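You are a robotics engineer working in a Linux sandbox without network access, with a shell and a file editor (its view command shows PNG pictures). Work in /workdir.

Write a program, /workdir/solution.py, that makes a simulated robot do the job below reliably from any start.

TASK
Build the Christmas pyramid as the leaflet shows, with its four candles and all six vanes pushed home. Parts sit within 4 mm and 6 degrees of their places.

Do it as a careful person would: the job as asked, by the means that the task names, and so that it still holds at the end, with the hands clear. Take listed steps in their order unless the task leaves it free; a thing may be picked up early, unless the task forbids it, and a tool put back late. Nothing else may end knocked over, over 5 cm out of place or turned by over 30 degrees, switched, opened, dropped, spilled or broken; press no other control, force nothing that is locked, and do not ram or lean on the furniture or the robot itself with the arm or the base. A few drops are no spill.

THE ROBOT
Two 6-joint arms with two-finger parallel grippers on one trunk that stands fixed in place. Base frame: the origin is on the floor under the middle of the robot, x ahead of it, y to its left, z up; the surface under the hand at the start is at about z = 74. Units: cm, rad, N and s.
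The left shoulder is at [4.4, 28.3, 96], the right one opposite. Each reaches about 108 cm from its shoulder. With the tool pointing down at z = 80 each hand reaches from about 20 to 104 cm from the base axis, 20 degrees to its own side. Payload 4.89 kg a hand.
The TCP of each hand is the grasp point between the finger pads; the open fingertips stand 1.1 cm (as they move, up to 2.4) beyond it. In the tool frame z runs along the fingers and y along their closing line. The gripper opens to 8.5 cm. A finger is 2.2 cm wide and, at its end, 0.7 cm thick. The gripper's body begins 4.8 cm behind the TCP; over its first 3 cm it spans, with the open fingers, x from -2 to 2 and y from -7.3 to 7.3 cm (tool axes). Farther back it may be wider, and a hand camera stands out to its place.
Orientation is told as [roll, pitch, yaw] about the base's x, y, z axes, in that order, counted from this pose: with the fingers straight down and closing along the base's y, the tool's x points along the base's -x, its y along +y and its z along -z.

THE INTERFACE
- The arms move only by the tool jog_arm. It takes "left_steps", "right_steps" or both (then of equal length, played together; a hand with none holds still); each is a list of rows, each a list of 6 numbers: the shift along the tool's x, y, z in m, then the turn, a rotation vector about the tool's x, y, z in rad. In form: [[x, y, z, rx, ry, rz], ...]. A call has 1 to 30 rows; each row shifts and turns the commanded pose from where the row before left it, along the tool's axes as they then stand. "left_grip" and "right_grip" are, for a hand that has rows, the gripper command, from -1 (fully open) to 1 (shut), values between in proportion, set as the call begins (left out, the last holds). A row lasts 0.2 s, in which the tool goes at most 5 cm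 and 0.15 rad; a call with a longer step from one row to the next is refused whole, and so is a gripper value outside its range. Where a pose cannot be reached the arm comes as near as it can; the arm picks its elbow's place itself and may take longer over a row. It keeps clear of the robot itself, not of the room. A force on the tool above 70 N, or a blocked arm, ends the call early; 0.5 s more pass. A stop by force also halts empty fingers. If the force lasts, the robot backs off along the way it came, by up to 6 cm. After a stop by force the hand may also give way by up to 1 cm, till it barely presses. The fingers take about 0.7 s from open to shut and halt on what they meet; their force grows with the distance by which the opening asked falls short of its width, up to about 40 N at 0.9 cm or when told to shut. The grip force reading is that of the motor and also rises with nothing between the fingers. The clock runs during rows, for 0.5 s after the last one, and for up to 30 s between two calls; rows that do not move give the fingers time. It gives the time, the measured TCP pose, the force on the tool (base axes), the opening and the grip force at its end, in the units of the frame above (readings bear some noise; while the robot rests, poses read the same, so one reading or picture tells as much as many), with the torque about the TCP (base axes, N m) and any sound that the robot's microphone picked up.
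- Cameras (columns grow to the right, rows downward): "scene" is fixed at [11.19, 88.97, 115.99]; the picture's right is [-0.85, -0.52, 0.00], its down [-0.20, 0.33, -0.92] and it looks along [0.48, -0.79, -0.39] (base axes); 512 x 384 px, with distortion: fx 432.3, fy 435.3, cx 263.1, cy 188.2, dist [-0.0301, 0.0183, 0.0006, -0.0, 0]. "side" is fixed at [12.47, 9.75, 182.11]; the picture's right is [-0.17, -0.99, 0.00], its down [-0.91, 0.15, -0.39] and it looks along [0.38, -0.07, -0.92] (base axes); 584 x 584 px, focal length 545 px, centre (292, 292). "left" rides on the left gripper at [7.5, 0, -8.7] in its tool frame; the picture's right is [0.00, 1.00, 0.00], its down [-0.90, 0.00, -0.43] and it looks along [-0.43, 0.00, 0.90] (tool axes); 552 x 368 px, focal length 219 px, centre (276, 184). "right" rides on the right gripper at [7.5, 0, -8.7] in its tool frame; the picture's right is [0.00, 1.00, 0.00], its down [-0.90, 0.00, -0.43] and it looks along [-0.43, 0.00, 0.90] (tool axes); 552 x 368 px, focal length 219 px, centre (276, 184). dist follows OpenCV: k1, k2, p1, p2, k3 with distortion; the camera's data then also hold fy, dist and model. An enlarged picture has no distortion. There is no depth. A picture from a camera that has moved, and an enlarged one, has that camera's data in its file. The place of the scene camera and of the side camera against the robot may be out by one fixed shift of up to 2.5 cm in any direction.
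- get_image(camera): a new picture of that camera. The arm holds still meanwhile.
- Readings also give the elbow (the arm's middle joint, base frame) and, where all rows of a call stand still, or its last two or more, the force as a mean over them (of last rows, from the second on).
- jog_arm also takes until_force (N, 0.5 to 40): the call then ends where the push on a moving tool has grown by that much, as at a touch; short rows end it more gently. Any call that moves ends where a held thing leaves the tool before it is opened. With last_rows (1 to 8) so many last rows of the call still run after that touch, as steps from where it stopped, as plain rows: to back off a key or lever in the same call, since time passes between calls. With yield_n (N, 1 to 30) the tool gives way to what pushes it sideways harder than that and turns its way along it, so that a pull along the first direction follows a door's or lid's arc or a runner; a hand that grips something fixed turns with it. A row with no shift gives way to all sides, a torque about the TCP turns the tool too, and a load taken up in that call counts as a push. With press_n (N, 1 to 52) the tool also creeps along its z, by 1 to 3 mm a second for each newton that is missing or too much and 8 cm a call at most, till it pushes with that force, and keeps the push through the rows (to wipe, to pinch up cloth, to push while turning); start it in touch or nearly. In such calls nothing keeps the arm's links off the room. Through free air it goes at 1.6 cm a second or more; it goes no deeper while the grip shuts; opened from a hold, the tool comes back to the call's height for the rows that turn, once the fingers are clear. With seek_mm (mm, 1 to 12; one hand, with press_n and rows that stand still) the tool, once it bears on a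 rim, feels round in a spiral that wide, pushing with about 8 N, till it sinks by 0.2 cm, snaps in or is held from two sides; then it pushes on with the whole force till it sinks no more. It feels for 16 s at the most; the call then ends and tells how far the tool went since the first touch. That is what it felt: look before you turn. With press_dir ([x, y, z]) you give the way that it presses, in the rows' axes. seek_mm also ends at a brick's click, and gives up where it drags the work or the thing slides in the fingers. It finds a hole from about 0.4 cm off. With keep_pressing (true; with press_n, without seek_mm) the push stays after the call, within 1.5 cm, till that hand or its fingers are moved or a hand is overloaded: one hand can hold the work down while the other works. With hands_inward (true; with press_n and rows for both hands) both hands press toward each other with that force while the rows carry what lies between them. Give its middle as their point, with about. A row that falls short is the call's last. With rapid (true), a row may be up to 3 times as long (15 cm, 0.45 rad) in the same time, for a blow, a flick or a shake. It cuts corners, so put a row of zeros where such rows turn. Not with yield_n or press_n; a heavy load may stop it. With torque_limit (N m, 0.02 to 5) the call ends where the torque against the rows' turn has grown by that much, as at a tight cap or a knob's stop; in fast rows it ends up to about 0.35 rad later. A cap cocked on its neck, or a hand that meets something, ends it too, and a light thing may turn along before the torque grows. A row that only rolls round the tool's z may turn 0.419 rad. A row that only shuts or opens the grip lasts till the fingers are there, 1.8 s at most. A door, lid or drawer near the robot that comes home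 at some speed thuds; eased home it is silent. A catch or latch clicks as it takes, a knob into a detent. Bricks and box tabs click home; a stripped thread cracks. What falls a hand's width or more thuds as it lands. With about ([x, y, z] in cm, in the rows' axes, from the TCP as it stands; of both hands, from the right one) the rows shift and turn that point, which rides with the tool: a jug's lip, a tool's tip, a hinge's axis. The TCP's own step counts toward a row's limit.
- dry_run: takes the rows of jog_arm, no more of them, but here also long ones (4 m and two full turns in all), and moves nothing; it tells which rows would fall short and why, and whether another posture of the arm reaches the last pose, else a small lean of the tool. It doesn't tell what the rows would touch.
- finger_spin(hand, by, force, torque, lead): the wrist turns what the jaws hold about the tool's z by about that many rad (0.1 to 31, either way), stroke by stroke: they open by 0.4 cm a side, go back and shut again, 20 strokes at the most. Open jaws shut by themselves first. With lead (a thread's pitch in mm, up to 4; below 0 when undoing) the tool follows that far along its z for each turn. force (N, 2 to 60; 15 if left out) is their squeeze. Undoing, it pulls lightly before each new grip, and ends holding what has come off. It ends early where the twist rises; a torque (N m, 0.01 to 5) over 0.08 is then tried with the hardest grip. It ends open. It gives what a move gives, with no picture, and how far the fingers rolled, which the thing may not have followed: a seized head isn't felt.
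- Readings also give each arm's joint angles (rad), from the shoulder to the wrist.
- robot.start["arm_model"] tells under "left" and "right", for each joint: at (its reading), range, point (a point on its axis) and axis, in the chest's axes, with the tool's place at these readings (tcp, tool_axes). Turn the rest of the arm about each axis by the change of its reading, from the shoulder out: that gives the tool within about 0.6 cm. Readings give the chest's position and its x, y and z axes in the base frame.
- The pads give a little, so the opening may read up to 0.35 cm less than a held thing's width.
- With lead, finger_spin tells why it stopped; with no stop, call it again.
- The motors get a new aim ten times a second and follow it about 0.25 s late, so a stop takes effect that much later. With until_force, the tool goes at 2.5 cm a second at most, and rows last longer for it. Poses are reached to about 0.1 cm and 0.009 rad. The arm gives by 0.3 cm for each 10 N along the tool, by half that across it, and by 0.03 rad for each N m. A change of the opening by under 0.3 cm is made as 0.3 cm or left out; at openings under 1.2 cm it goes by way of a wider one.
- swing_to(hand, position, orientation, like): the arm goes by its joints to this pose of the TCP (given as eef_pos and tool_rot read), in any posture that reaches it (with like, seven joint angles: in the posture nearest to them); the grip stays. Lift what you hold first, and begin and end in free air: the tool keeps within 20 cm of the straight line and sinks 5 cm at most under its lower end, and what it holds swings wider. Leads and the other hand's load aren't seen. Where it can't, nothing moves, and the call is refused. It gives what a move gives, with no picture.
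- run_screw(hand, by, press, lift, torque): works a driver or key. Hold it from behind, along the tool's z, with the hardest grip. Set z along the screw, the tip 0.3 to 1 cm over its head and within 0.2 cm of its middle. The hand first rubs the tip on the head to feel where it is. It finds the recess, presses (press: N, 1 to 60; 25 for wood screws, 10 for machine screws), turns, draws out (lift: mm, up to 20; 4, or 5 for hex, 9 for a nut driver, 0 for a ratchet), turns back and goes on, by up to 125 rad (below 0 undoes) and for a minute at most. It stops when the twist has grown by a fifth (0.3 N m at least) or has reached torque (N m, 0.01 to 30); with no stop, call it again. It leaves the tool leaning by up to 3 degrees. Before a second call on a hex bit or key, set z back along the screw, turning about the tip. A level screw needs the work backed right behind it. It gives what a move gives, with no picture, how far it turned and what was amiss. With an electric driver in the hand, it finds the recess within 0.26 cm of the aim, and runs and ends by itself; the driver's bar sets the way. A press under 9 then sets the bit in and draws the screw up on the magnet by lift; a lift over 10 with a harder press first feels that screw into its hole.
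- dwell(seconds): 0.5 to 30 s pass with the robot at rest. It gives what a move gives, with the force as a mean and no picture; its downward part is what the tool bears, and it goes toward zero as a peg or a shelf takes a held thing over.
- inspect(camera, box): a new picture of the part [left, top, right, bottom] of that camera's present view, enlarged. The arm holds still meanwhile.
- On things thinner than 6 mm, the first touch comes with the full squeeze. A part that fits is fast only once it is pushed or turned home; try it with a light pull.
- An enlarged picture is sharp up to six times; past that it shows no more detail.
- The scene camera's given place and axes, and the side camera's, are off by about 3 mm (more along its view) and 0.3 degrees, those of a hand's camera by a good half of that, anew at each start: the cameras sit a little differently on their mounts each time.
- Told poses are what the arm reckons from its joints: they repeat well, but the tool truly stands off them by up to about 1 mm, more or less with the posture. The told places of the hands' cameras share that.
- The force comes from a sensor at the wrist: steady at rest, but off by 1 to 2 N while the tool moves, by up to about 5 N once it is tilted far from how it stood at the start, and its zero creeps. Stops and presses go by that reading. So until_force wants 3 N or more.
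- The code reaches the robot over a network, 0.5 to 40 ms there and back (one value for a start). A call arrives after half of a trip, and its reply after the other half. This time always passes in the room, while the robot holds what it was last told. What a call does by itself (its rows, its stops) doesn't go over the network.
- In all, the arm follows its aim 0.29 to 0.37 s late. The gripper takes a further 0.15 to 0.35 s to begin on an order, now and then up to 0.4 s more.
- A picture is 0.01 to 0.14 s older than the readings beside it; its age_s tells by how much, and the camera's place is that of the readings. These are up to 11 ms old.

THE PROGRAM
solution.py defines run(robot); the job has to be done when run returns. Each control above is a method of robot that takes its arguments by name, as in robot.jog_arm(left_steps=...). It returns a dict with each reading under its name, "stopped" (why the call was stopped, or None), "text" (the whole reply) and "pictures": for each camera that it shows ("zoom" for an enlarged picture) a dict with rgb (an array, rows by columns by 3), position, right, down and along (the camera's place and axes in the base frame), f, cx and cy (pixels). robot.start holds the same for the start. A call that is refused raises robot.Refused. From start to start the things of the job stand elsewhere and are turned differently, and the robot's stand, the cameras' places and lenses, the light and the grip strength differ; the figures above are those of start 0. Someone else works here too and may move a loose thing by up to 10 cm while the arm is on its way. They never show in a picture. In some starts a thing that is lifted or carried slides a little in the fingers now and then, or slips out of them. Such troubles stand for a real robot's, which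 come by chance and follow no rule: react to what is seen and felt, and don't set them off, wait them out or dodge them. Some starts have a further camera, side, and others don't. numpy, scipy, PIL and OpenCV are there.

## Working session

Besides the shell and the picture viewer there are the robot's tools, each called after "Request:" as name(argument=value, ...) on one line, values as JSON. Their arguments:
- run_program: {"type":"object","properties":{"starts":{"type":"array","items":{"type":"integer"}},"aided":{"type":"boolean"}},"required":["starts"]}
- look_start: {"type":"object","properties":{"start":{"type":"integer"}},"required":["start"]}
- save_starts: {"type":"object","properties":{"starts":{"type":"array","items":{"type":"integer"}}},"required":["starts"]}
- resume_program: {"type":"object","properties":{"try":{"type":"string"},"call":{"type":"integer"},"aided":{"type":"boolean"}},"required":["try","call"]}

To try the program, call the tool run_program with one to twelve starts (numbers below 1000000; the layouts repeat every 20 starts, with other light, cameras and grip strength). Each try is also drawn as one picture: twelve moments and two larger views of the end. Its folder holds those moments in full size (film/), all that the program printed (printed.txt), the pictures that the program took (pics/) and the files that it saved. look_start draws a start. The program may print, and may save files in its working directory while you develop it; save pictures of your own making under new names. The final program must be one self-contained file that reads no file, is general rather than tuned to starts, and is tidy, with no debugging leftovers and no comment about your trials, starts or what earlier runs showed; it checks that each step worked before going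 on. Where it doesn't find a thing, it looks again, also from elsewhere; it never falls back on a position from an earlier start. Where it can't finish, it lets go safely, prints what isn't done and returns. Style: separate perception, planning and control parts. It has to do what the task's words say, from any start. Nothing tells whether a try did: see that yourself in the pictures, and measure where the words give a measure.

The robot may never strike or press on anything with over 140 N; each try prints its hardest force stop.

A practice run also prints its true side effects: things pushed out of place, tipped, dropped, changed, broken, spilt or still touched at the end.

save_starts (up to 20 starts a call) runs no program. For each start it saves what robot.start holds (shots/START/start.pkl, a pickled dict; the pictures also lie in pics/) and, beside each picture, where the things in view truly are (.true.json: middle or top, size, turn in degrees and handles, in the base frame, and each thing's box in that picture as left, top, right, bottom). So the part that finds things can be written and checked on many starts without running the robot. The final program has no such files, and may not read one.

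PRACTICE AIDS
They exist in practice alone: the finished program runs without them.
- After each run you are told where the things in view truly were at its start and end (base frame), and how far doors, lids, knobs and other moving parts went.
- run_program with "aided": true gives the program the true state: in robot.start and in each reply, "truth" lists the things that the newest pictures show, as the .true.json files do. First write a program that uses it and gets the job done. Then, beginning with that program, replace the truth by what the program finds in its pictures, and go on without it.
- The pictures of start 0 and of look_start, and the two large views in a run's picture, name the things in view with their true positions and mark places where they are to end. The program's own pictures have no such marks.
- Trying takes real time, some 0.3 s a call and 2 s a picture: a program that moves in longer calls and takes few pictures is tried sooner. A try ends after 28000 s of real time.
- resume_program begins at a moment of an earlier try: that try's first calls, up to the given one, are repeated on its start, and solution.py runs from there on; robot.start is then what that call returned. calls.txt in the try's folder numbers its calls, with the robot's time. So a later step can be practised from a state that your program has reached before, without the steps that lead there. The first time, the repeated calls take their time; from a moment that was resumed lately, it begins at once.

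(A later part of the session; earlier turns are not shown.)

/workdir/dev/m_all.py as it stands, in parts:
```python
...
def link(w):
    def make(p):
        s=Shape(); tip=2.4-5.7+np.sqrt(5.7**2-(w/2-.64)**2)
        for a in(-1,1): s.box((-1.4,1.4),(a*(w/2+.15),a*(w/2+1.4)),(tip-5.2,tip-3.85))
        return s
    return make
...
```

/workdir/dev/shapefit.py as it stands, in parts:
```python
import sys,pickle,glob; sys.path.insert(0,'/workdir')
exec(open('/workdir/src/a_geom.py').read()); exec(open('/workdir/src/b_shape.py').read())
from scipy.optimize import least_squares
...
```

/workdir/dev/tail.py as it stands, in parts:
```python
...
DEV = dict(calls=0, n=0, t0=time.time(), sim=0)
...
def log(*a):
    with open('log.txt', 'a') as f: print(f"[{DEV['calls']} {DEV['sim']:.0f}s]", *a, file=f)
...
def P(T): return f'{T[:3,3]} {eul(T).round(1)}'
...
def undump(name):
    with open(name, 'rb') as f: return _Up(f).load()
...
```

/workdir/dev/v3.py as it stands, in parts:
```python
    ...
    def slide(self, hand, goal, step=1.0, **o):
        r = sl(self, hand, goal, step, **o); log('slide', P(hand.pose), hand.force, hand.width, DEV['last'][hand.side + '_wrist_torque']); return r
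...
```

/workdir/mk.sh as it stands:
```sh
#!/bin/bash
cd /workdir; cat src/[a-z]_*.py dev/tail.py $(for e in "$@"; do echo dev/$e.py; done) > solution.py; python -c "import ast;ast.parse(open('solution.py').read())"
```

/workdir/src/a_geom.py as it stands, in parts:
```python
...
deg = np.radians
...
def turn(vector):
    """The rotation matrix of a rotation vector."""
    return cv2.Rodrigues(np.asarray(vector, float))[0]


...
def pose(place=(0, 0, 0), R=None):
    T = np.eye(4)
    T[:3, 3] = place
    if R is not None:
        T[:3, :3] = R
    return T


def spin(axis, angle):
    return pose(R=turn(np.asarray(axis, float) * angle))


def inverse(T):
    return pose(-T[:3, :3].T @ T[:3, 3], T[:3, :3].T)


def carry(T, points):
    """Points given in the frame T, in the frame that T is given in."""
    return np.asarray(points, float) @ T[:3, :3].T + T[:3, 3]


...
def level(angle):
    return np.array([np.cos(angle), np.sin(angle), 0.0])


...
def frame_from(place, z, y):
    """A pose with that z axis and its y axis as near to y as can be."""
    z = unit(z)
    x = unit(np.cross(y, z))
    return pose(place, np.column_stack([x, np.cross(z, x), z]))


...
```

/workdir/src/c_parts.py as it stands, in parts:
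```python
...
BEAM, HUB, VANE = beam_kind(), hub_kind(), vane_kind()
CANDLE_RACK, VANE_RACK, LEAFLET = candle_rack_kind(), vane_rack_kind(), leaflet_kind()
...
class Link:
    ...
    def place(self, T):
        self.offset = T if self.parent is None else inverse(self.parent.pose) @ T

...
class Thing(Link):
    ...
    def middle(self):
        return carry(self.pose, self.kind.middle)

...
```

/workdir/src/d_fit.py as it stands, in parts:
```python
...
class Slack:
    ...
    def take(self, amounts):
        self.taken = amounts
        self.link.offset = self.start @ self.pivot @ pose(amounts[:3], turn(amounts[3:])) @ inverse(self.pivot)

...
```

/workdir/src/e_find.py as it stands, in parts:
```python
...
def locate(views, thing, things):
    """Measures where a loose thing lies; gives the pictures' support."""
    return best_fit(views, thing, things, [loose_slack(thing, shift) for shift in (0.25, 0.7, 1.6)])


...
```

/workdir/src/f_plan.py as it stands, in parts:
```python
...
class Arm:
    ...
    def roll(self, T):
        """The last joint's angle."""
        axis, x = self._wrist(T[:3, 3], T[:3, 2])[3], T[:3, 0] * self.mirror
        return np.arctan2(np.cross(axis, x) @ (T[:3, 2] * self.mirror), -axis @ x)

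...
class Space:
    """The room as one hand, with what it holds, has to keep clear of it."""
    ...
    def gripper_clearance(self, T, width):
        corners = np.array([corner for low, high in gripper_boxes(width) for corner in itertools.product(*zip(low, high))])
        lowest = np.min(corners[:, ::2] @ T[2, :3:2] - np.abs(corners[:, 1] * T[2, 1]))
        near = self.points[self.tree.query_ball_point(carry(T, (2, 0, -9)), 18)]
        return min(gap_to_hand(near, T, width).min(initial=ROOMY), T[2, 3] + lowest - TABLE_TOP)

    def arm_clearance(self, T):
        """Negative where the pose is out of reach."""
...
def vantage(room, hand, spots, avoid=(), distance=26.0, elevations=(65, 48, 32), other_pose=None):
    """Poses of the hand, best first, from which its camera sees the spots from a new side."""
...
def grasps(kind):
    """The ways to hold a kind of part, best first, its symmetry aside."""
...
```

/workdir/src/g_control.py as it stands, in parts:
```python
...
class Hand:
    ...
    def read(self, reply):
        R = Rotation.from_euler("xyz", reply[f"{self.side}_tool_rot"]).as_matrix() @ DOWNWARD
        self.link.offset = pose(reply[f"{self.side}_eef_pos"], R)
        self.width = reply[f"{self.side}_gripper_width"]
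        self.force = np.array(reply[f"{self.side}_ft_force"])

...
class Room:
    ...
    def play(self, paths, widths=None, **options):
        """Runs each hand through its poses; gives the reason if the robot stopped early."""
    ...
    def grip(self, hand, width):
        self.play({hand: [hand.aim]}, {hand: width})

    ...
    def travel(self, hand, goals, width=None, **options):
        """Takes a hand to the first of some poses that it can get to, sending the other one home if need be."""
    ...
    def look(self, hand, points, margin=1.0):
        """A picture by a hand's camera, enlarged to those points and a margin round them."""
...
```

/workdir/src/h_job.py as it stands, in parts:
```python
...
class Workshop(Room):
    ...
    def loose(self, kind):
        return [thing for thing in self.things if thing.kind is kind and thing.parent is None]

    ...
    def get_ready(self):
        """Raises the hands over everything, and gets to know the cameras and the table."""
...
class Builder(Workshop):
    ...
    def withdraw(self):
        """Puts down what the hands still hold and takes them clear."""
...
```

```bash
cd /workdir; cut -c1-330 runs/020_start1/log.txt | head -120; echo; cut -c1-200 runs/022*/log.txt | head -70
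```

```text
[22 16s] stock 8 missing [] base:[55.  -1.4 75.7]/0.82 candle rack:[53.1 26.8 75. ]/0.85 vane rack:[ 56.  -29.3  75.9]/0.74 leaflet:[81.8 -1.4 87.2]/0.81 turntable:[35.7 24.7 82.3]/0.87 vane:[ 53.5 -35.3  77.8]/0.94 vane:[ 60.6 -35.1  78. ]/0.91 vane:[ 67.6 -34.7  78.3]/0.89 vane:[ 53.  -23.4  78.1]/0.88 vane:[ 60.2 -23.2  78. ]
[22 16s] CHOOSE turntable left [35.7 24.7 82.3] grasp [ 0.   0.  15.2] [180.   0. 180.] cpu 0.12
[24 37s]   fit turntable 1 0.78 [-0.01  0.07 -0.07] [0.3 0.2 0. ]
[26 39s]   fit turntable 2 0.81 [ 0.02 -0.01 -0.  ] [-0.  -0.1  0. ]
[32 53s]   fit turntable 1 0.86 [-0.12 -0.01 -0.05] [-0.2  0.5  0. ]
[32 53s]   fit base 1 0.9 [-0.03  0.02 -0.07] [-0.  -0.  -0.2]
[36 61s]   meas turntable sup 0.83 0.82 seat [ 0.02 -0.   -0.11] [-0.1  0.   0.1] part [ 0.   -0.    0.01] [ 0.  -0.3 -0. ] 
[43 74s]   insert OK [0 0 0] 1.76:0.0 0.93:0.1 0.48:-0.1 0.49:0.0 0.12:-0.0 0.02:3.0
[47 78s]   meas turntable sup 0.75 0.8 seat [-0.01  0.   -0.09] [-0.1  0.  -0. ] part [ 0.02 -0.02  0.04] [-0.  -0.2  0. ] SEATED
[47 78s] CHOOSE pillar left [59.3 23.8 81.3] grasp [0.  0.  9.2] [180.   0. 180.] cpu 0.15
[49 82s]   fit pillar 1 0.86 [-0.08  0.09  0.29] [-0.7 -0.1  0. ]
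[51 84s]   fit pillar 2 0.77 [ 0.05 -0.04 -0.24] [ 0.2  0.  -0. ]
[57 97s]   fit pillar 1 0.7 [ 0.   -0.03 -0.01] [-0.2 -0.   0. ]
[57 97s]   fit base 1 0.93 [-0.01  0.01 -0.11] [-0.  0. -0.]
[60 101s]   meas pillar sup 0.71 0.91 seat [ 0.02  0.02 -0.08] [ 0.  -0.4 -0. ] part [-0.07 -0.01  0.08] [-0.1  0.1 -0. ] 
[66 114s]   insert OK [0 0 0] 1.98:0.0 1.07:0.0 0.67:-0.5 0.46:-0.4 0.08:2.6
[70 118s]   meas pillar sup 0.77 0.89 seat [-0.05 -0.   -0.09] [-0.  -0.5 -0.1] part [-0.   -0.02  0.06] [ 0.5 -0.3  0.1] SEATED
[70 118s] CHOOSE pillar left [59.4 17.4 81.3] grasp [0.  0.  9.2] [180.   0. 180.] cpu 0.1
[72 121s]   fit pillar 1 0.86 [-0.05 -0.    0.29] [-0.7 -0.2  0. ]
[74 123s]   fit pillar 2 0.85 [ 0.03  0.   -0.11] [0.2 0.  0. ]
[81 141s]   fit pillar 1 0.61 [ 0.11 -0.   -0.2 ] [-0.  -0.3 -0. ]
[81 141s]   fit base 1 0.89 [-0.   -0.   -0.08] [-0.  -0.   0.1]
[85 149s]   meas pillar sup 0.7 0.89 seat [ 0.    0.01 -0.12] [-0.1 -0.   0.1] part [-0.08 -0.02 -0.01] [-0.2  0.2  0. ] 
[92 163s]   insert OK [0 0 0] 1.99:0.0 1.10:-0.3 0.67:-0.3 0.48:-0.0 0.08:0.0 0.06:2.9
[96 167s]   meas pillar sup 0.69 0.95 seat [-0.04  0.01 -0.09] [ 0.1  0.2 -0. ] part [-0.01 -0.03  0.04] [-0.1 -0.4  4.6] SEATED
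[96 167s] CHOOSE candle left [46.3 35.8 78.4] grasp [0.  0.  6.1] [180.   0. 180.] cpu 0.19
[98 172s]   fit candle 1 0.98 [-0.03  0.07 -0.01] [ 0.4 -0.  -0. ]
[100 174s]   fit candle 2 0.99 [ 0.05 -0.06 -0.05] [-0.3 -0.2  0.3]
[106 187s]   fit candle 1 0.94 [ 0.06 -0.01 -0.08] [ 0.1 -0.1 -0. ]
[106 187s]   fit base 1 0.84 [ 0.07 -0.01 -0.1 ] [-0. -0.  0.]
[110 193s]   meas candle sup 0.7 0.99 seat [ 0.   -0.01 -0.04] [-0.  -0.3 -0.2] part [-0.01  0.01  0.04] [ 0.2  0.2 -0. ] 
[119 209s]   insert OK [0 0 0] 1.75:0.0 0.98:0.1 0.50:-0.1 0.50:-0.2 0.12:-0.1 0.05:3.0 0.05:5.3 0.04:10.2
[123 214s]   meas candle sup 0.69 0.99 seat [-0.03 -0.04 -0.  ] [-0.  -0.3 -0.1] part [0.01 0.02 0.  ] [-0.   0.2  1.9] SEATED
[123 214s] CHOOSE candle left [46.4 29.6 78.4] grasp [0. 0. 7.] [180.   0. 180.] cpu 0.38
[125 218s]   fit candle 1 0.99 [-0.02  0.17 -0.04] [1.1 0.  0.2]
[127 219s]   fit candle 2 0.96 [ 0.09 -0.09 -0.07] [-0.7 -0.8  1.4]
[133 231s]   fit candle 1 0.88 [ 0.2  -0.02 -0.38] [-0.3  1.5 -0. ]
[133 231s]   fit base 1 0.91 [-0.05  0.08 -0.11] [-0.   0.   0.2]
[137 239s]   meas candle sup 0.77 0.99 seat [ 0.01 -0.   -0.08] [ 0.  -0.4 -0. ] part [-0.2  -0.01  0.38] [ 0.3 -0.9 -0.1] 
[146 256s]   insert OK [0 0 0] 1.72:0.0 0.94:-0.1 0.47:0.3 0.47:0.3 0.06:-0.4 0.02:2.7 0.02:4.9 0.02:9.5
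[150 260s]   meas candle sup 0.79 0.97 seat [ 0.01  0.03 -0.08] [ 0.1 -0.4 -0.1] part [ 0.02  0.03 -0.01] [ 0.6 -0.5 -3.6] SEATED
[150 260s] CHOOSE candle left [46.4 23.4 78.3] grasp [0.  0.  6.1] [180.   0. 180.] cpu 0.17
[152 263s]   fit candle 1 0.98 [-0.12  0.15  0.1 ] [0.7 0.6 0. ]
[154 265s]   fit candle 2 0.98 [ 0.06 -0.05 -0.05] [-0.4 -0.5  2.4]
[160 279s]   fit candle 1 0.97 [ 0.07 -0.02  0.02] [-0.  -0.3 -0. ]
[160 279s]   fit base 1 0.84 [-0.06 -0.06 -0.13] [-0.  -0.   0.4]
[164 286s]   meas candle sup 0.63 0.99 seat [ 0.01  0.02 -0.06] [ 0.1  0.  -0.1] part [-0.03  0.02  0.06] [ 0.3  0.3 -0. ] 
[168 294s]   insert CAUGHT [0 0 0] 1.76:0.0 1.18:0.7! 2.65:-0.9
[170 296s]   fit candle 1 0.97 [ 0.03 -0.01 -0.07] [-0.2 -0.3  0. ]
[170 296s]   fit base 1 0.82 [ 0.02  0.03 -0.14] [-0.  -0.  -0.2]
[173 300s]   meas candle sup 0.63 0.99 seat [ 0.02 -0.03 -0.03] [0.1 0.  0.2] part [-0.04  0.01  0.08] [ 0.3  0.2 -0. ] 
[182 316s]   insert OK [0 0 0] 1.81:0.0 0.92:0.3 0.45:-0.1 0.45:0.3 0.07:0.4 0.03:1.7 0.03:5.4 0.03:9.7
[186 321s]   meas candle sup 0.65 0.99 seat [-0.01 -0.01 -0.03] [ 0.1  0.  -0. ] part [ 0.02 -0.02  0.05] [0.  0.1 4. ] SEATED
[186 321s] CHOOSE candle left [46.4 17.2 78.3] grasp [0.  0.  6.1] [180.   0. 180.] cpu 0.42
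[188 325s]   fit candle 1 0.98 [-0.12  0.15  0.1 ] [0.6 0.3 0.3]
[190 326s]   fit candle 2 0.98 [ 0.09 -0.09 -0.14] [-0.3 -0.4 -3.1]
[197 343s]   fit candle 1 0.95 [ 0.1  -0.01  0.04] [ 0.2 -0.  -0. ]
[197 343s]   fit base 1 0.81 [ 0.02  0.05 -0.11] [-0. -0. -0.]
[202 356s]   meas candle sup 0.74 0.99 seat [-0.03  0.01 -0.06] [-0.2 -0.1 -0.2] part [-0.02  0.01  0.06] [ 0.3  0.1 -0. ] 
[212 374s]   insert OK [0 0 0] 1.83:0.0 0.95:-0.1 0.45:-0.1 0.45:0.1 0.13:0.1 0.02:2.9 0.02:4.3 0.02:8.0 0.02:11.8
[216 378s]   meas candle sup 0.75 0.98 seat [ 0.    0.04 -0.02] [-0.2 -0.1  0. ] part [ 0.   -0.03  0.  ] [-0.5 -0.1 -4. ] SEATED
[216 378s] CHOOSE beam left [50.6 45.2 74.6] grasp [0.  0.  2.4] [180.   0. 180.] cpu 0.06
[218 385s]   fit beam 1 0.97 [0.04 0.1  0.02] [-1.5 -0.1 -0.1]
[220 387s]   fit beam 2 0.99 [-0.01 -0.02 -0.04] [-0.2 -0.1 -0. ]
[226 400s]   fit beam 1 0.94 [ 0.07 -0.01  0.11] [-0.   0.  -0.1]
[226 400s]   fit base 1 0.88 [ 0.04 -0.05 -0.03] [-0. -0. -0.]
[230 406s]   meas beam sup 0.82 0.97 seat [-0.04 -0.   -0.1 ] [-0.  -0.1  0.2] part [-0.01  0.01  0.01] [ 0.4 -0.1  0. ] 
[240 429s]   insert OK [0 0 0] 5.27:0.0 4.46:-0.1 4.03:-0.1 3.39:-0.2 2.24:-0.3 1.12:-0.1 0.39:-0.6 0.01:-0.2 0.01:2.5
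[244 433s]   meas beam sup 0.77 0.98 seat [-0.02  0.02 -0.1 ] [-0.1 -0.1 -0.1] part [-0.01 -0.06  0.01] [-0.   0.1  0.3] SEATED
[244 433s] CHOOSE hub right [ 38.  -44.   76.7] grasp [0.  0.  5.9] [180.   0. 180.] cpu 0.1
[246 438s]   fit hub 1 0.97 [ 0.    0.04 -0.04] [-0.1  0.6  1.8]
[248 439s]   fit hub 2 0.97 [ 0.01 -0.02 -0.  ] [-0.3 -0.1  1.7]
[255 456s]   fit hub 1 0.88 [-0.09 -0.01  0.03] [0.2 0.9 1. ]
[255 456s]   fit base 1 0.93 [-0.01  0.08 -0.03] [-0.  -0.   0.1]
[259 467s]   meas hub sup 0.92 0.91 seat [ 0.04 -0.03 -0.06] [-0.2 -0.1  0.1] part [ 0.02 -0.01  0.03] [-0.3 -0.7  0.2] 
[266 483s]   insert OK [0 0 0] 2.79:0.0 1.92:-0.7 1.47:-0.3 0.42:-0.4 0.11:-0.6 0.01:2.6
[272 487s]   meas hub sup 0.9 0.98 seat [ 0.    0.05 -0.07] [0.  0.  0.1] part [-0.01 -0.    0.02] [ 0.  -0.1  1.4] SEATED
[272 487s] CHOOSE vane right [ 53.  -23.4  78.1] grasp [1.35 0.   2.4 ] [180.   0.   0.] cpu 0.65
[274 493s]   fit vane 1 0.97 [-0.01 -0.01 -0.1 ] [ 0.3 -0.2 -0.6]
[276 495s]   fit vane 2 0.9 [ 0.01 -0.02  0.02] [-0.3  0.6  0.3]
[281 506s]   [stop] stopped in row 13 (right hand): the held thing left the tool; the commanded pose is now the measured one
[281 506s] TROUBLE the vane slipped out of the fingers 
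[293 519s] stock 8 missing [] base:[54.6 -1.3 75.7]/0.69 candle rack:[53.1 26.8 75. ]/0.92 vane rack:[ 57.3 -18.7  76. ]/0.83 leaflet:[81.8 -1.4 87.2]/0.79 vane:[ 69.8 -21.   78.2]/0.98 vane:[ 63.1 -23.   78.2]/0.95 vane:[ 56.3 -25.2  78. ]/0.92 vane:[66.7 -9.5 78.1]/0.88 vane:[ 52.  -13.1  78.3]/0.79 vane:[ 59.8 -11.7  78.1]/0.
[293 519s] CHOOSE vane right [ 56.3 -25.2  78. ] grasp [1.35 0.   2.4 ] [180.   0.   0.] cpu 1.42
[295 538s]   fit vane 1 0.96 [ 0.02  0.08 -0.1 ] [-0.3  0.   0. ]
[297 540s]   fit vane 2 0.93 [ 0.01 -0.04  0.09] [-0.8  1.3  0.7]
[303 551s]   fit vane 1 0.76 [-0.02  0.01 -0.07] [-0.3 -0.4  0.2]
[303 551s]   fit base 1 0.81 [-0.03  0.06 -0.02] [-0.   0.  -0.2]
[307 558s]   meas vane sup 0.99 0.66 seat [-0.09  0.12 -0.09] [0.4 0.1 2.3] part [0.03 0.01 0.01] [0.3 0.6 0.7] 
[315 574s]   insert OK [0 0 0] 2.36:0.0 1.59:0.5 1.06:-0.6 0.39:0.3 0.13:0.1 0.02:0.1 -0.23:1.8
[317 577s] TROUBLE the other hand finds no place to look from ('right', '[ 38.09 -44.03  82.93] [179.9   0.1 155.8]', '->', '[ 52.856   3.682 106.625] [ 180.    -0.2 -156.6]')
[329 588s] stock 8 missing [] base:[54.6 -1.3 75.7]/0.65 candle rack:[53.1 26.8 75. ]/0.91 vane rack:[ 57.3 -18.7  75.9]/0.8 leaflet:[81.7 -1.4 87.2]/0.8 vane:[ 63.3 -23.1  77.9]/0.93 vane:[ 69.6 -21.   78.3]/0.93 vane:[ 52.  -13.3  78.3]/0.82 vane:[66.6 -9.7 78.1]/0.81 vane:[ 59.8 -11.6  78.1]/0.77
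[329 588s] CHOOSE vane right [66.6 -9.7 78.1] grasp [1.35 0.   2.4 ] [180.   0.   0.] cpu 1.08
[331 608s]   fit vane 1 0.93 [ 0.18 -0.13 -0.28] [ 0.8 -2.6 -0.6]
[333 610s]   fit vane 2 0.89 [-0.   -0.02  0.01] [0.3 0.1 0.1]
[338 619s]   [stop] stopped in row 4 (right hand): the held thing left the tool; the commanded pose is now the measured one
[338 619s] TROUBLE the vane slipped out of the fingers 
[350 630s] stock 8 missing [] base:[54.6 -1.2 75.7]/0.75 candle rack:[53.2 26.8 75. ]/0.89 vane rack:[ 57.2 -17.9  75.9]/0.82 leaflet:[81.8 -1.3 87.3]/0.72 vane:[ 69.9 -19.5  78.1]/0.97 vane:[ 63.2 -22.   78. ]/0.93 vane:[ 52.  -12.9  78.1]/0.85 vane:[ 59.4 -10.7  78.1]/0.77 vane:[99.3 21.4 76.7]/0.48
[350 630s] CHOOSE vane left [99.3 21.4 76.7] grasp [1.35 0.   2.4 ] [180.   0.   0.] cpu 0.86
[351 654s] TROUBLE the left hand was held up on its way ('right', '[ 38.09 -44.03  82.93] [179.9   0.1 155.8]', '->', '[ 52.856   3.682 106.625] [ 180.    -0.2 -156.6]')
[352 660s]   [short] left [-0.589  0.25  -0.411] [ 2.6  2.8 -0.4] time: 660.5 | left_eef_pos: [38.61, 42.25, 113.38] | left_tool_rot: [-0.045, 0.101, 0.007] | left_ft_force: [0.1, -0.7, -0.3] | left_wrist_torque: [0.13, 0.03, 0.0] | left_gripper_width: 8.53 | left_gripper_force: 0.0 | left_joint angles: [-0.431, -0.4, 0.0, 1.883
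[358 665s]   [short] left [-0.772  0.24  -0.485] [ 1.7  2.1 -0.8] time: 665.2 | left_eef_pos: [48.56, 18.24, 113.72] | left_tool_rot: [-0.035, -0.312, 0.014] | left_ft_force: [0.2, -0.2, -0.1] | left_wrist_torque: [0.01, 0.05, 0.02] | left_gripper_width: 8.53 | left_gripper_force: 0.0 | left_joint angles: [0.255, -0.206, 0.0, 1.
[363 668s] stock 8 missing ['vane'] base:[54.6 -1.3 75.7]/0.72 candle rack:[53.1 26.8 75. ]/0.87 vane rack:[ 57.2 -17.9  75.9]/0.8 leaflet:[81.7 -1.5 87.3]/0.83 vane:[ 69.8 -19.5  78.2]/0.97 vane:[ 51.9 -12.9  78.2]/0.86 vane:[ 63.2 -22.   78.2]/0.84 vane:[ 59.4 -10.7  78. ]/0.84
[364 688s]   [short] left [-0.234  0.186  0.559] [ 0.9  2.  -0.6] time: 688.5 | left_eef_pos: [62.29, 44.24, 110.49] | left_tool_rot: [-0.017, -0.14, 0.185] | left_ft_force: [-0.2, -1.0, -0.4] | left_wrist_torque: [0.14, -0.02, 0.04] | left_gripper_width: 8.53 | left_gripper_force: 0.1 | left_joint angles: [-0.295, 0.058, 0.0, 1
[370 694s]   [short] left [-0.196  0.12  -1.02 ] [1.3 1.4 0.1] time: 694.2 | left_eef_pos: [30.37, 17.12, 113.97] | left_tool_rot: [-0.023, 0.199, -0.002] | left_ft_force: [0.2, 0.4, -0.3] | left_wrist_torque: [-0.04, 0.06, 0.04] | left_gripper_width: 8.53 | left_gripper_force: 0.0 | left_joint angles: [0.335, -0.319, 0.0, 1.81,
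[382 704s] stock 8 missing ['vane'] base:[54.6 -1.2 75.7]/0.67 candle rack:[53.1 26.8 75. ]/0.91 vane rack:[ 57.1 -17.9  76. ]/0.78 leaflet:[81.7 -1.5 87.3]/0.8 vane:[ 69.7 -19.4  78.4]/0.94 vane:[ 51.9 -12.9  78.3]/0.86 vane:[ 63.2 -22.   78.1]/0.84 vane:[ 59.4 -10.7  78.1]/0.8 vane:[99.9 23.1 77.2]/0.47
[394 731s] stock 16 missing ['vane'] base:[54.6 -1.3 75.7]/0.66 candle rack:[53.1 26.8 75. ]/0.94 vane rack:[ 57.2 -17.9  76. ]/0.74 leaflet:[81.6 -1.4 87.5]/0.71 vane:[ 69.8 -19.5  78.2]/0.9 vane:[ 63.3 -22.   78. ]/0.86 vane:[ 51.9 -12.9  78.3]/0.84 vane:[ 59.4 -10.7  78. ]/0.81
[406 765s] stock 24 missing ['vane'] base:[54.6 -1.2 75.7]/0.72 candle rack:[53.1 26.8 75. ]/0.92 vane rack:[ 57.2 -17.9  75.9]/0.76 leaflet:[81.7 -1.4 87.4]/0.72 vane:[ 63.3 -22.   78. ]/0.87 vane:[ 70.  -19.5  78. ]/0.86 vane:[ 59.5 -10.7  78. ]/0.85 vane:[ 52.  -12.9  78.2]/0.78 vane:[65.7 -6.5 77.2]/0.66
[406 765s] CHOOSE vane right [65.7 -6.5 77.2] grasp [1.35 0.   2.4 ] [180.   0.   0.] cpu 0.9
[408 798s]   fit vane 1 0.93 [-0.05 -0.02  0.02] [ 0.4  1.7 -0.9]
[410 800s]   fit vane 2 0.91 [ 0.02 -0.02  0.05] [0.6 0.5 0.2]
[416 812s]   fit vane 1 0.79 [ 0.01 -0.01 -0.06] [-0.5 -0.5  0.3]
[416 812s]   fit base 1 0.92 [-0.02  0.1  -0.02] [ 0.  -0.   0.1]
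[417 816s] TROUBLE the other hand finds no place to look from ('right', '[ 38.09 -44.03  82.93] [179.9   0.1 155.8]', '->', '[ 52.856   3.682 106.625] [ 180.    -0.2 -156.6]')
[429 829s] stock 8 missing ['vane'] base:[54.6 -1.2 75.7]/0.72 candle rack:[53.1 26.8 75. ]/0.91 vane rack:[ 57.4 -18.1  75.9]/0.76 leaflet:[81.8 -1.4 87.2]/0.92 vane:[ 70.  -19.9  78. ]/0.9 vane:[ 52.2 -13.   78.2]/0.82 vane:[ 59.6 -10.9  78. ]/0.79 vane:[ 63.3 -22.3  78. ]/0.74
[441 857s] stock 16 missing ['vane rack', 'vane'] base:[54.6 -1.2 75.7]/0.71 candle rack:[53.1 26.8 75. ]/0.9 leaflet:[81.7 -1.4 87.4]/0.66 vane:[ 52.2 -13.   78.2]/0.57 vane:[ 59.7 -10.8  77.9]/0.52 vane:[ 63.4 -22.3  77.9]/0.5
[453 896s] stock 24 missing ['vane rack', 'vane'] base:[54.6 -1.3 75.7]/0.73 candle rack:[53.1 26.8 75. ]/0.9 leaflet:[81.7 -1.4 87.3]/0.76 vane:[ 59.6 -10.9  78.1]/0.58 vane:[ 52.2 -13.   78.1]/0.57 vane:[ 63.3 -22.3  78.1]/0.5
[455 928s]   fit vane 1 0.77 [-0.03 -0.    0.01] [-0.2  3.4  0. ]
[455 928s]   fit base 1 0.89 [-0.05  0.1  -0.01] [-0.  -0.   0.1]
[456 932s] TROUBLE the other hand finds no place to look from ('right', '[ 38.09 -44.03  82.93] [179.9   0.1 155.8]', '->', '[ 52.856   3.682 106.625] [ 180.    -0.2 -156.6]')

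[31 47s] 0 A pitch 16.52 yaw 0.17 grip F [ 0.4 -0.1 -0.2] pull F [-1.9 -0.1 -5.4] rack followed [ 1.21 -0.18 -0.26] 0.78
[40 60s] 0 B pitch 16.36 yaw 1.58 grip F [-0.1  0.1 -0.5] pull F [-1.6  0.8 -5. ] rack followed [ 0.89 -0.07 -0.18] 0.82
[49 73s] 0 C pitch 16.26 yaw 1.72 grip F [-0.3 -0.3 -0. ] pull F [-1.1 -1.  -4.6] rack followed [ 0.61  0.04 -0.1 ] 0.86
[58 88s] 0 D pitch 16.17 yaw 2.4 grip F [-0.3  0.5  0.1] pull F [-0.5  0.2 -0.2] rack followed [0.04 0.   0.02] 0.89
[70 106s] 1 D pitch 16.61 yaw 0.25 grip F [-0.6 -0.1 -0.1] pull F [-0.6  0.2 -1.3] rack followed [ 0.07 -0.05 -0.  ] 0.76
[79 118s] 1 A pitch 16.58 yaw 0.4 grip F [ 0.   0.3 -0.5] pull F [ 0.2 -0.3  0.3] rack followed [ 0.   -0.02 -0.03] 0.78
[88 131s] 1 B pitch 16.41 yaw 0.79 grip F [-0.1 -0.1  0.2] pull F [-0.1 -0.1 -0.3] rack followed [ 0.06 -0.01 -0.02] 0.85
[97 144s] 1 C pitch 16.16 yaw 1.28 grip F [0.4 0.5 0.5] pull F [-0.3  0.3  0.1] rack followed [ 0.02 -0.05 -0.01] 0.74
[109 160s] 2 C pitch 16.55 yaw 0.26 grip F [ 0.1  0.3 -0.1] pull F [-1.8  0.1 -4.4] rack followed [ 0.61 -0.01 -0.16] 0.75
[118 175s] 2 D pitch 16.16 yaw 0.34 grip F [ 0.  -0.1 -0.2] pull F [-0.9 -0.2  1.5] rack followed [-0.   -0.02 -0.05] 0.74
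[127 187s] 2 A pitch 16.02 yaw 0.9 grip F [-0.2  1.3 -0.1] pull F [-0.1  0.5  0.4] rack followed [ 0.07 -0.06 -0.03] 0.76
[136 200s] 2 B pitch 16.37 yaw 1.33 grip F [ 0.2 -0.   0. ] pull F [-1.6  0.  -4. ] rack followed [ 0.84 -0.08 -0.23] 0.79
[148 220s] 3 B pitch 16.5 yaw 0.38 grip F [-0.5  0.2 -0.2] pull F [-0.1  0.1 -0.5] rack followed [ 0.08 -0.01 -0.02] 0.83
[157 233s] 3 C pitch 16.68 yaw 0.72 grip F [ 0.1 -0.2  0.3] pull F [-1.6  0.5 -5.3] rack followed [ 0.66 -0.06  0.03] 0.3
[166 248s] 3 D pitch 16.88 yaw 1.16 grip F [-0.1 -0.2  0. ] pull F [-1.8  0.6 -4.9] rack followed [ 0.69 -0.15 -0.17] 0.0
[175 260s] 3 A pitch 16.75 yaw 1.67 grip F [-0.3 -0.6  0.2] pull F [-0.1 -0.4 -0.6] rack followed [ 0.76 -0.73 -0.27] 0.0
[187 276s] 4 A pitch 16.57 yaw -1.44 grip F [-0.  -0.5 -0.4] pull F [-0.5 -0.6 -0.7] rack followed [ 1.15  0.33 -0.59] 0.0
[196 289s] 4 B pitch 18.17 yaw -47.86 grip F [ 0.1 -0.8  0.8] pull F [-2.3  0.6 -3.6] rack followed [ 1.33  0.12 -0.51] 0.0
[205 301s] 4 C pitch 18.17 yaw -27.85 grip F [-0.2  0.8  1. ] pull F [-1.5  1.  -4.4] rack followed [ 1.35  0.1  -0.43] 0.0
[214 317s] 4 D pitch 16.74 yaw -27.85 grip F [ 0.1  0.6 -0.1] pull F [-0.3 -0.1 -0.7] rack followed [ 1.38  0.   -0.41] 0.0
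[226 336s] 5 D pitch 16.74 yaw -27.85 grip F [-0.4 -0.1  0.2] pull F [-0.7 -0.4 -1. ] rack followed [ 1.38  0.01 -0.41] 0.0
[235 348s] 5 A pitch 16.63 yaw -90.0 grip F [-0.  -0.1 -0.3] pull F [-0.5  0.1 -0.4] rack followed [ 1.38  0.01 -0.41] 0.0
[244 360s] 5 B pitch 16.71 yaw -90.0 grip F [ 0.  -0.2 -0.4] pull F [-1.4  0.6 -5. ] rack followed [ 1.38  0.01 -0.41] 0.0
[253 372s] 5 C pitch 16.13 yaw -90.0 grip F [-0.3  0.6 -0.1] pull F [-1.2  1.6 -3.6] rack followed [ 1.38  0.01 -0.4 ] 0.0
[31 48s] 0 A pitch 16.4 yaw 0.17 grip F [-0.   0.3  0.2] pull F [-0.6  0.2 -5. ] rack followed [ 0.93 -0.25 -0.11] 0.81
[40 60s] 0 B pitch 15.79 yaw 2.13 grip F [-0.4 -0.4  0.4] pull F [-2.6  1.5 -5. ] rack followed [ 1.25 -0.23 -0.15] 0.69
[49 74s] 0 C pitch 15.6 yaw 3.23 grip F [-0.5 -0.3  0.1] pull F [-2.1  0.7 -3.6] rack followed [ 0.84 -0.01 -0.16] 0.78
[58 89s] 0 D pitch 15.69 yaw 3.92 grip F [-0.7  0.5  0.3] pull F [-1.2 -0.2 -0.4] rack followed [0.03 0.03 0.03] 0.73
[70 108s] 1 D pitch 16.26 yaw 0.25 grip F [-0.2  0.1  0.3] pull F [-0.8 -0.1 -0.6] rack followed [ 0.   -0.03 -0.  ] 0.67
[79 120s] 1 A pitch 16.15 yaw 0.83 grip F [-0.2  0.3  0.2] pull F [-0.5 -0.1 -0.5] rack followed [ 0.07 -0.04 -0.02] 0.74
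[88 133s] 1 B pitch 16.27 yaw 1.06 grip F [0.2 0.6 0.6] pull F [-0.1  0.6  1.2] rack followed [ 0.02 -0.01  0.01] 0.68
[97 146s] 1 C pitch 16.24 yaw 1.53 grip F [-0.   0.5 -0.1] pull F [-0.7 -0.3 -1. ] rack followed [ 0.11 -0.03 -0.06] 0.72
[109 162s] 2 C pitch 16.36 yaw 0.23 grip F [0.1 0.4 0.2] pull F [ 0.1 -0.3 -0. ] rack followed [ 0.04 -0.06 -0.03] 0.77
[118 177s] 2 D pitch 16.21 yaw 0.53 grip F [-0.1  0.1 -0.1] pull F [0.1 2.3 1.3] rack followed [ 0.02 -0.05 -0.02] 0.79
[127 190s] 2 A pitch 16.18 yaw 1.21 grip F [0.1 0.8 0.2] pull F [-0.7 -0.3 -3. ] rack followed [ 0.89 -0.14 -0.13] 0.74
[136 202s] 2 B pitch 16.24 yaw 1.38 grip F [-0.4  0.  -0.2] pull F [-1.6  1.2 -4.4] rack followed [ 0.85 -0.04 -0.19] 0.75
[148 223s] 3 B pitch 16.66 yaw 0.2 grip F [0.4 0.4 0.2] pull F [-0.  -0.8 -1.1] rack followed [ 0.06 -0.01  0.01] 0.9
[157 237s] 3 C pitch 16.43 yaw 0.58 grip F [ 0.2  0.1 -0.2] pull F [-0.5  0.4 -1.1] rack followed [ 0.12 -0.02  0.07] 0.94
[166 252s] 3 D pitch 16.36 yaw 0.76 grip F [-0.2  0.2  0.1] pull F [-0.4  0.6  0. ] rack followed [ 0.26 -0.03  0.19] 0.7
[175 264s] 3 A pitch 16.1 yaw 1.18 grip F [-0.1  1.  -0.4] pull F [-0.6 -0.5 -0.8] rack followed [ 1.23 -0.43 -0.52] 0.17
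[187 280s] 4 A pitch 16.27 yaw 1.25 grip F [-0.   0.1 -0.1] pull F [0.2 0.6 0.3] rack followed [-0.54  0.64 -0.22] 0.2
[196 293s] 4 B pitch 16.33 yaw 6.58 grip F [-0.   0.2 -0.4] pull F [ 0.  -0.6  0.1] rack followed [-193.84   20.12 -666.39] 0.0
[205 306s] 4 C pitch 15.97 yaw 85.14 grip F [0.8 0.5 0.1] pull F [-0.8  0.1 -1.2] rack followed [-1.556e+24  1.980e+23 -5.432e+24] 0.0
[214 321s] 4 D pitch 16.2 yaw 85.14 grip F [-0.2  0.1  0.3] pull F [ 0.1  0.9 -0.9] rack followed [ 1.418e+171 -1.840e+170  4.877e+171] 0.0
[224 335s] EXC ValueError('cannot convert float NaN to integer') [('run', 1969), ('locate', 968), ('best_fit', 958), ('fit', 668), ('outlines', 638), ('<genexpr>', 636), ('__init__', 617), ('contour',
```

View /workdir/start0/pics/000_scene.png

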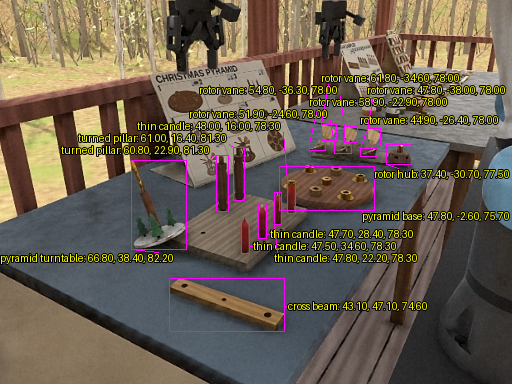

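```bash
cd /workdir; python - <<'E'
import re
p='src/a_geom.py'; s=open(p).read()
s=s.replace('''def carry(T, points):''','''def rigid(T):
    """The pose without the skew that rounding errors build up."""
    left, _, right = np.linalg.svd(T[:3, :3])
    return pose(T[:3, 3], left @ right)


def carry(T, points):''')
open(p,'w').write(s)
p='src/c_parts.py'; s=open(p).read()
s=s.replace("self.offset = T if self.parent is None else inverse(self.parent.pose) @ T","self.offset = rigid(T if self.parent is None else inverse(self.parent.pose) @ T)")
open(p,'w').write(s)
p='src/d_fit.py'; s=open(p).read()
s=s.replace("self.link.offset = self.start @ self.pivot @ pose(amounts[:3], turn(amounts[3:])) @ inverse(self.pivot)","self.link.offset = rigid(self.start @ self.pivot @ pose(amounts[:3], turn(amounts[3:])) @ inverse(self.pivot))")
open(p,'w').write(s)
E
cat > dev/v5.py <<'E'
def r2(x): return round(float(x), 2)
VAR = dict(D=(1.2, 1.2, 0, .1), E=(2.2, 2.2, 0, .1), F=(1.2, 1.2, 3.5, .1), G=(2.2, 0.8, 2, .1), H=(0, 0, 4.5, .1))
@guarded
def run(robot):
    DEV['robot'] = robot
    b = Builder(robot); b.get_ready()
    rack, = b.loose(VANE_RACK); hand = b.hands[int(rack.middle[1] < 0)]
    for n, part in enumerate(sorted(b.loose(VANE), key=lambda t: (np.sign((inverse(rack.pose) @ t.pose)[1, 3]), t.middle[0]))):
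        part.place(max([part.pose @ t for t in VANE.twins], key=lambda T: T[2, 2]))
        gs = [g for g in grasps(VANE) if abs(g.tool[2, 3] - 2.4) < .01]
        g = min(gs, key=lambda g: abs(hand.arm.roll(part.pose @ g.tool)))
        over = lambda: part.pose @ g.tool @ pose((0, 0, -g.standoff))
        try: b.travel(hand, [over() @ pose((0, 7, -5))], 3.0)
        except Trouble: continue
        views = [b.look(hand, part.points, 2.5)]; locate(views, part, b.things)
        b.travel(hand, [over()]); out = []
        for var in np.roll(list(VAR), n):
            P0 = part.pose
            v = b.look(hand, part.points, 1.5); sup = locate(views + [v], part, b.things); views = []
            V = part.pose; out.append(f'(mv {r2(((inverse(P0) @ V)[0, 3]))})')
            if sup < .5: out.append('lost'); break
            b.slide(hand, V @ g.tool, .5, until_force=8); f0 = hand.force; b.grip(hand, 0)
            H = hand.aim; piv = V @ pose((-1, 0, 0)); ap, ay, sag, st = VAR[var]
            def at(x, pitch=0, yaw=0): return piv @ spin(Y, -deg(1.3 - sag)) @ pose((x, 0, 0)) @ spin(Y, -deg(pitch + sag)) @ spin(Z, deg(yaw)) @ inverse(piv) @ H
            path = [at(0)] + [at(st * k, ap * np.sin(k * 1.3), ay * np.cos(k * 1.3)) for k in range(1, 16)] + [at(15 * st)]
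            b.play({hand: path + path[-1:] * 3}); f = (hand.force - f0) @ V[:3, :3]
            out.append(f'{var}:{f[2]:.1f}')
            b.slide(hand, H, .4); b.grip(hand, 3.0); b.slide(hand, over())
        log(n, ' '.join(out))
        for t in b.loose(VANE): pass
    b.withdraw()
E
./mk.sh v5
```

```text
(no output)
```

Request:
run_program(starts=[0,1])

```text
start 0: the program ran to its end; ended at 488 s after 252 calls; force stops 0; side effects: none; picture: runs/023_start0/film.png
truly, at the start (base frame, cm): pyramid base middle [47.8, -2.6, 75.7], turned -86.0 degrees; pyramid turntable middle [66.8, 38.4, 82.2], turned 115.0 degrees; turned pillar middle [60.8, 22.9, 81.3], turned -179.0 degrees; turned pillar middle [61.0, 16.4, 81.3], turned -179.0 degrees; thin candle middle [47.5, 34.6, 78.3], turned -179.0 degrees; thin candle middle [47.7, 28.4, 78.3], turned -179.0 degrees; thin candle middle [47.8, 22.2, 78.3], turned -179.0 degrees; thin candle middle [48.0, 16.0, 78.3], turned -179.0 degrees; cross beam middle [43.1, 47.1, 74.6], turned 3.0 degrees; rotor hub middle [37.4, -30.7, 77.5], turned 148.0 degrees; rotor vane middle [44.9, -26.4, 78.0], turned 104.0 degrees; rotor vane middle [51.9, -24.6, 78.0], turned 104.0 degrees; rotor vane middle [58.9, -22.9, 78.0], turned 104.0 degrees; rotor vane middle [47.8, -38.0, 78.0], turned -76.0 degrees; rotor vane middle [54.8, -36.3, 78.0], turned -76.0 degrees; rotor vane middle [61.8, -34.6, 78.0], turned -76.0 degrees
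truly, at the end (base frame, cm): pyramid base middle [47.8, -2.6, 75.7], turned -86.0 degrees; pyramid turntable middle [66.8, 38.4, 82.2], turned 115.0 degrees; turned pillar middle [60.8, 22.9, 81.3], turned -179.0 degrees; turned pillar middle [61.0, 16.4, 81.3], turned -179.0 degrees; thin candle middle [47.5, 34.6, 78.3], turned -179.0 degrees; thin candle middle [47.7, 28.4, 78.3], turned -179.0 degrees; thin candle middle [47.8, 22.2, 78.3], turned -179.0 degrees; thin candle middle [48.0, 16.0, 78.3], turned -179.0 degrees; cross beam middle [43.1, 47.1, 74.6], turned 3.0 degrees; rotor hub middle [37.4, -31.1, 77.5], turned 150.0 degrees; rotor vane middle [44.7, -26.1, 78.2], turned 107.0 degrees; rotor vane middle [51.8, -24.4, 78.1], turned 106.0 degrees; rotor vane middle [58.7, -22.4, 78.1], turned 107.0 degrees; rotor vane middle [48.1, -38.1, 78.1], turned -75.0 degrees; rotor vane middle [55.0, -36.2, 78.1], turned -76.0 degrees; rotor vane middle [62.0, -34.3, 78.1], turned -75.0 degrees

start 1: the program ran to its end; ended at 498 s after 252 calls; force stops 0; side effects: none; picture: runs/023_start1/film.png
truly, at the start (base frame, cm): pyramid base middle [55.1, -1.3, 75.7], turned -81.0 degrees; pyramid turntable middle [35.8, 24.8, 82.4], turned -12.0 degrees; turned pillar middle [59.4, 24.0, 81.3], turned -180.0 degrees; turned pillar middle [59.5, 17.5, 81.3], turned -180.0 degrees; thin candle middle [46.4, 35.9, 78.3], turned -180.0 degrees; thin candle middle [46.4, 29.7, 78.3], turned -180.0 degrees; thin candle middle [46.5, 23.5, 78.3], turned -180.0 degrees; thin candle middle [46.5, 17.3, 78.3], turned -180.0 degrees; cross beam middle [50.7, 45.3, 74.6], turned 175.0 degrees; rotor hub middle [38.1, -44.0, 76.7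], turned 37.0 degrees; rotor vane middle [53.1, -23.3, 78.0], turned 92.0 degrees; rotor vane middle [60.3, -23.1, 78.0], turned 92.0 degrees; rotor vane middle [67.5, -22.9, 78.0], turned 92.0 degrees; rotor vane middle [53.5, -35.3, 78.0], turned -88.0 degrees; rotor vane middle [60.7, -35.1, 78.0], turned -88.0 degrees; rotor vane middle [67.9, -34.9, 78.0], turned -88.0 degrees
truly, at the end (base frame, cm): pyramid base middle [55.1, -1.3, 75.7], turned -81.0 degrees; pyramid turntable middle [35.8, 24.8, 82.4], turned -12.0 degrees; turned pillar middle [59.4, 24.0, 81.3], turned -180.0 degrees; turned pillar middle [59.5, 17.5, 81.3], turned -180.0 degrees; thin candle middle [46.4, 35.9, 78.3], turned -180.0 degrees; thin candle middle [46.4, 29.7, 78.3], turned -180.0 degrees; thin candle middle [46.5, 23.5, 78.3], turned -180.0 degrees; thin candle middle [46.5, 17.3, 78.3], turned -180.0 degrees; cross beam middle [50.7, 45.3, 74.6], turned 175.0 degrees; rotor hub middle [38.1, -44.0, 76.7], turned 37.0 degrees; rotor vane middle [52.6, -22.1, 78.2], turned 97.0 degrees; rotor vane middle [59.6, -21.6, 78.1], turned 100.0 degrees; rotor vane middle [66.8, -20.6, 78.1], turned 99.0 degrees; rotor vane middle [54.3, -34.5, 78.1], turned -82.0 degrees; rotor vane middle [62.1, -36.3, 74.8], turned -78.0 degrees; rotor vane middle [69.5, -35.8, 74.8], turned -81.0 degrees
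```

```bash
cd /workdir; cut -c1-250 runs/023*/log.txt
```

```text
[60 110s] 0 (mv -0.11) D:0.3 (mv 0.06) E:0.1 (mv 0.02) F:2.5 (mv 0.08) G:2.5 (mv 0.0) H:3.6
[98 185s] 1 (mv -0.1) H:3.6 (mv 0.1) D:-0.7 (mv -0.02) E:-3.9 (mv 0.02) F:3.2 (mv 0.1) G:2.7
[136 259s] 2 (mv -0.15) G:0.1 (mv 0.09) H:2.3 (mv 0.05) D:-4.9 (mv -0.02) E:-4.1 (mv 0.02) F:2.4
[174 334s] 3 (mv -0.0) F:3.8 (mv 0.11) G:1.4 (mv 0.01) H:3.6 (mv 0.2) D:-0.9 (mv 0.01) E:-4.4
[212 408s] 4 (mv -0.01) E:-1.1 (mv 0.06) F:-0.3 (mv 0.05) G:-3.3 (mv 0.07) H:3.9 (mv 0.26) D:-3.3
[250 483s] 5 (mv 0.0) D:-0.7 (mv -0.02) E:-4.7 (mv 0.03) F:2.0 (mv 0.01) G:-0.2 (mv 0.06) H:3.3
[60 113s] 0 (mv 0.02) D:-0.9 (mv 0.02) E:-1.4 (mv -0.02) F:3.2 (mv 0.07) G:-0.1 (mv 0.01) H:2.3
[98 188s] 1 (mv 0.0) H:2.1 (mv 0.01) D:-0.6 (mv 0.2) E:-0.1 (mv 0.09) F:-1.1 (mv 0.03) G:0.3
[133 256s]   [stop] stopped in row 15 (right hand): the held thing left the tool; the commanded pose is now the measured one
[136 262s] 2 (mv 0.01) G:0.0 (mv 0.02) H:2.7 (mv 0.05) D:0.1 (mv 0.16) E:-3.2 (mv 0.03) F:0.1
[174 342s] 3 (mv -0.01) F:3.3 (mv 0.16) G:-0.7 (mv 0.08) H:2.8 (mv 0.07) D:0.5 (mv 0.05) E:-4.8
[212 417s] 4 (mv -0.0) E:-0.9 (mv 0.06) F:1.0 (mv 0.0) G:-1.4 (mv 0.05) H:2.7 (mv 0.08) D:-0.8
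[250 493s] 5 (mv 0.01) D:-1.6 (mv -0.0) E:-4.8 (mv 0.01) F:3.7 (mv 0.04) G:1.4 (mv 0.05) H:3.5
```

```bash
cd /workdir; ls runs/020_start1 | grep -v jpg | tr '\n' ' '; grep -n "^ *\(31[4-7]\|35[0-2]\)" runs/020_start1/calls.txt | cut -c1-200; grep "\[352" runs/020_start1/log.txt | cut -c300-1100; cat > tmp/q.py <<'E'
exec(open('/workdir/dev/t.py').read())
b,_=undump('runs/020_start1/ck_0317.pkl')
for h in b.hands: print(h.side,P(h.pose),h.width)
seat=b.seats[9]; print(seat.part, P(seat.pose))
hand=b.hands[1]; helper=b.hands[0]
spots=b.spots(seat,seat.part); eye=(hand.pose@hand.mount.offset)[:3,3]
print(len(vantage(b,helper,spots,[eye])))
sp=Space(b,helper); target=spots.mean(0); print(target)
for d in (26,32):
  for el in (80,65,48,32,15):
    row=[]
    for az in np.arange(0,360,20):
        along=np.cos(deg(el))*level(deg(az))-np.sin(deg(el))*Z
        cam=frame_from(target-d*along,along,np.cross(along,level(deg(az+90))))
        T=cam@inverse(helper.mount.offset)
        row.append(f'{sp.arm_clearance(T):4.0f}/{sp.gripper_clearance(T,OPEN):2.0f}')
    print(d,el,' '.join(row))
E
python tmp/q.py
```

```text
calls.txt ck_0022.pkl ck_0047.pkl ck_0070.pkl ck_0096.pkl ck_0123.pkl ck_0150.pkl ck_0186.pkl ck_0216.pkl ck_0244.pkl ck_0272.pkl ck_0293.pkl ck_0329.pkl ck_0350.pkl ck_0406.pkl ck_0453.pkl ck_0492.pkl ck_0531.pkl ck_0562.pkl ck_0609.pkl ck_0659.pkl f0057.pkl f0081.pkl f0573.pkl film film.png k0022.pkl k0293.pkl k0329.pkl k0350.pkl k0363.pkl k0382.pkl k0394.pkl k0406.pkl k0429.pkl k0441.pkl k0453.pkl k0468.pkl k0480.pkl k0492.pkl k0507.pkl k0519.pkl k0531.pkl k0546.pkl k0562.pkl k0585.pkl k0597.pkl k0609.pkl k0635.pkl k0647.pkl k0659.pkl log.txt pics printed.txt s0036.pkl s0047.pkl s0060.pkl s0070.pkl s0085.pkl s0096.pkl s0110.pkl s0123.pkl s0137.pkl s0150.pkl s0164.pkl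 s0173.pkl s0186.pkl s0202.pkl s0216.pkl s0230.pkl s0244.pkl s0259.pkl s0272.pkl s0307.pkl s0616.pkl s0620.pkl s0623.pkl solution.py 314:314 572.3 s jog_arm
315:315 573.7 s jog_arm
316:316 575.0 s jog_arm
317:317 577.0 s jog_arm
350:350 629.6 s inspect
351:351 653.9 s jog_arm
352:352 660.5 s jog_arm
gles: [-0.431, -0.4, 0.0, 1.883, 1.372, 1.571, -0.422] | left_elbow: [-8.79, 34.4, 135.11] | right_eef_pos: [48.04, -18.04, 112.99] | right_tool_rot: [-0.002, -0.347, 0.004] | right_ft_force: [-1.0, 0.2, -1.5] | right_wrist_torque: [-0.01, -0.2, 0.0] | right_gripper_width: 8.53 | right_gripper_force: 0.1 | right_joint angles: [0.288, -0.215, 0.0, 1.915, 2.032, 1.669, 0.269] | right_elbow: [-2.91, -43.91, 137.51] | left joints allow a turn about the tool's z of: [2.618, -3.491] | chest position: [-0.01, 0.0, 96.01] | chest axes: [[1.0, 0.0, 0.0], [0.0, 1.0, 0.0], [0.0, 0.0, 1.0]]Traceback (most recent call last):
  File "/workdir/tmp/q.py", line 2, in <module>
    b,_=undump('runs/020_start1/ck_0317.pkl')
        ~~~~~~^^^^^^^^^^^^^^^^^^^^^^^^^^^^^^^
  File "tail", line 56, in undump
FileNotFoundError: [Errno 2] No such file or directory: 'runs/020_start1/ck_0317.pkl'
```

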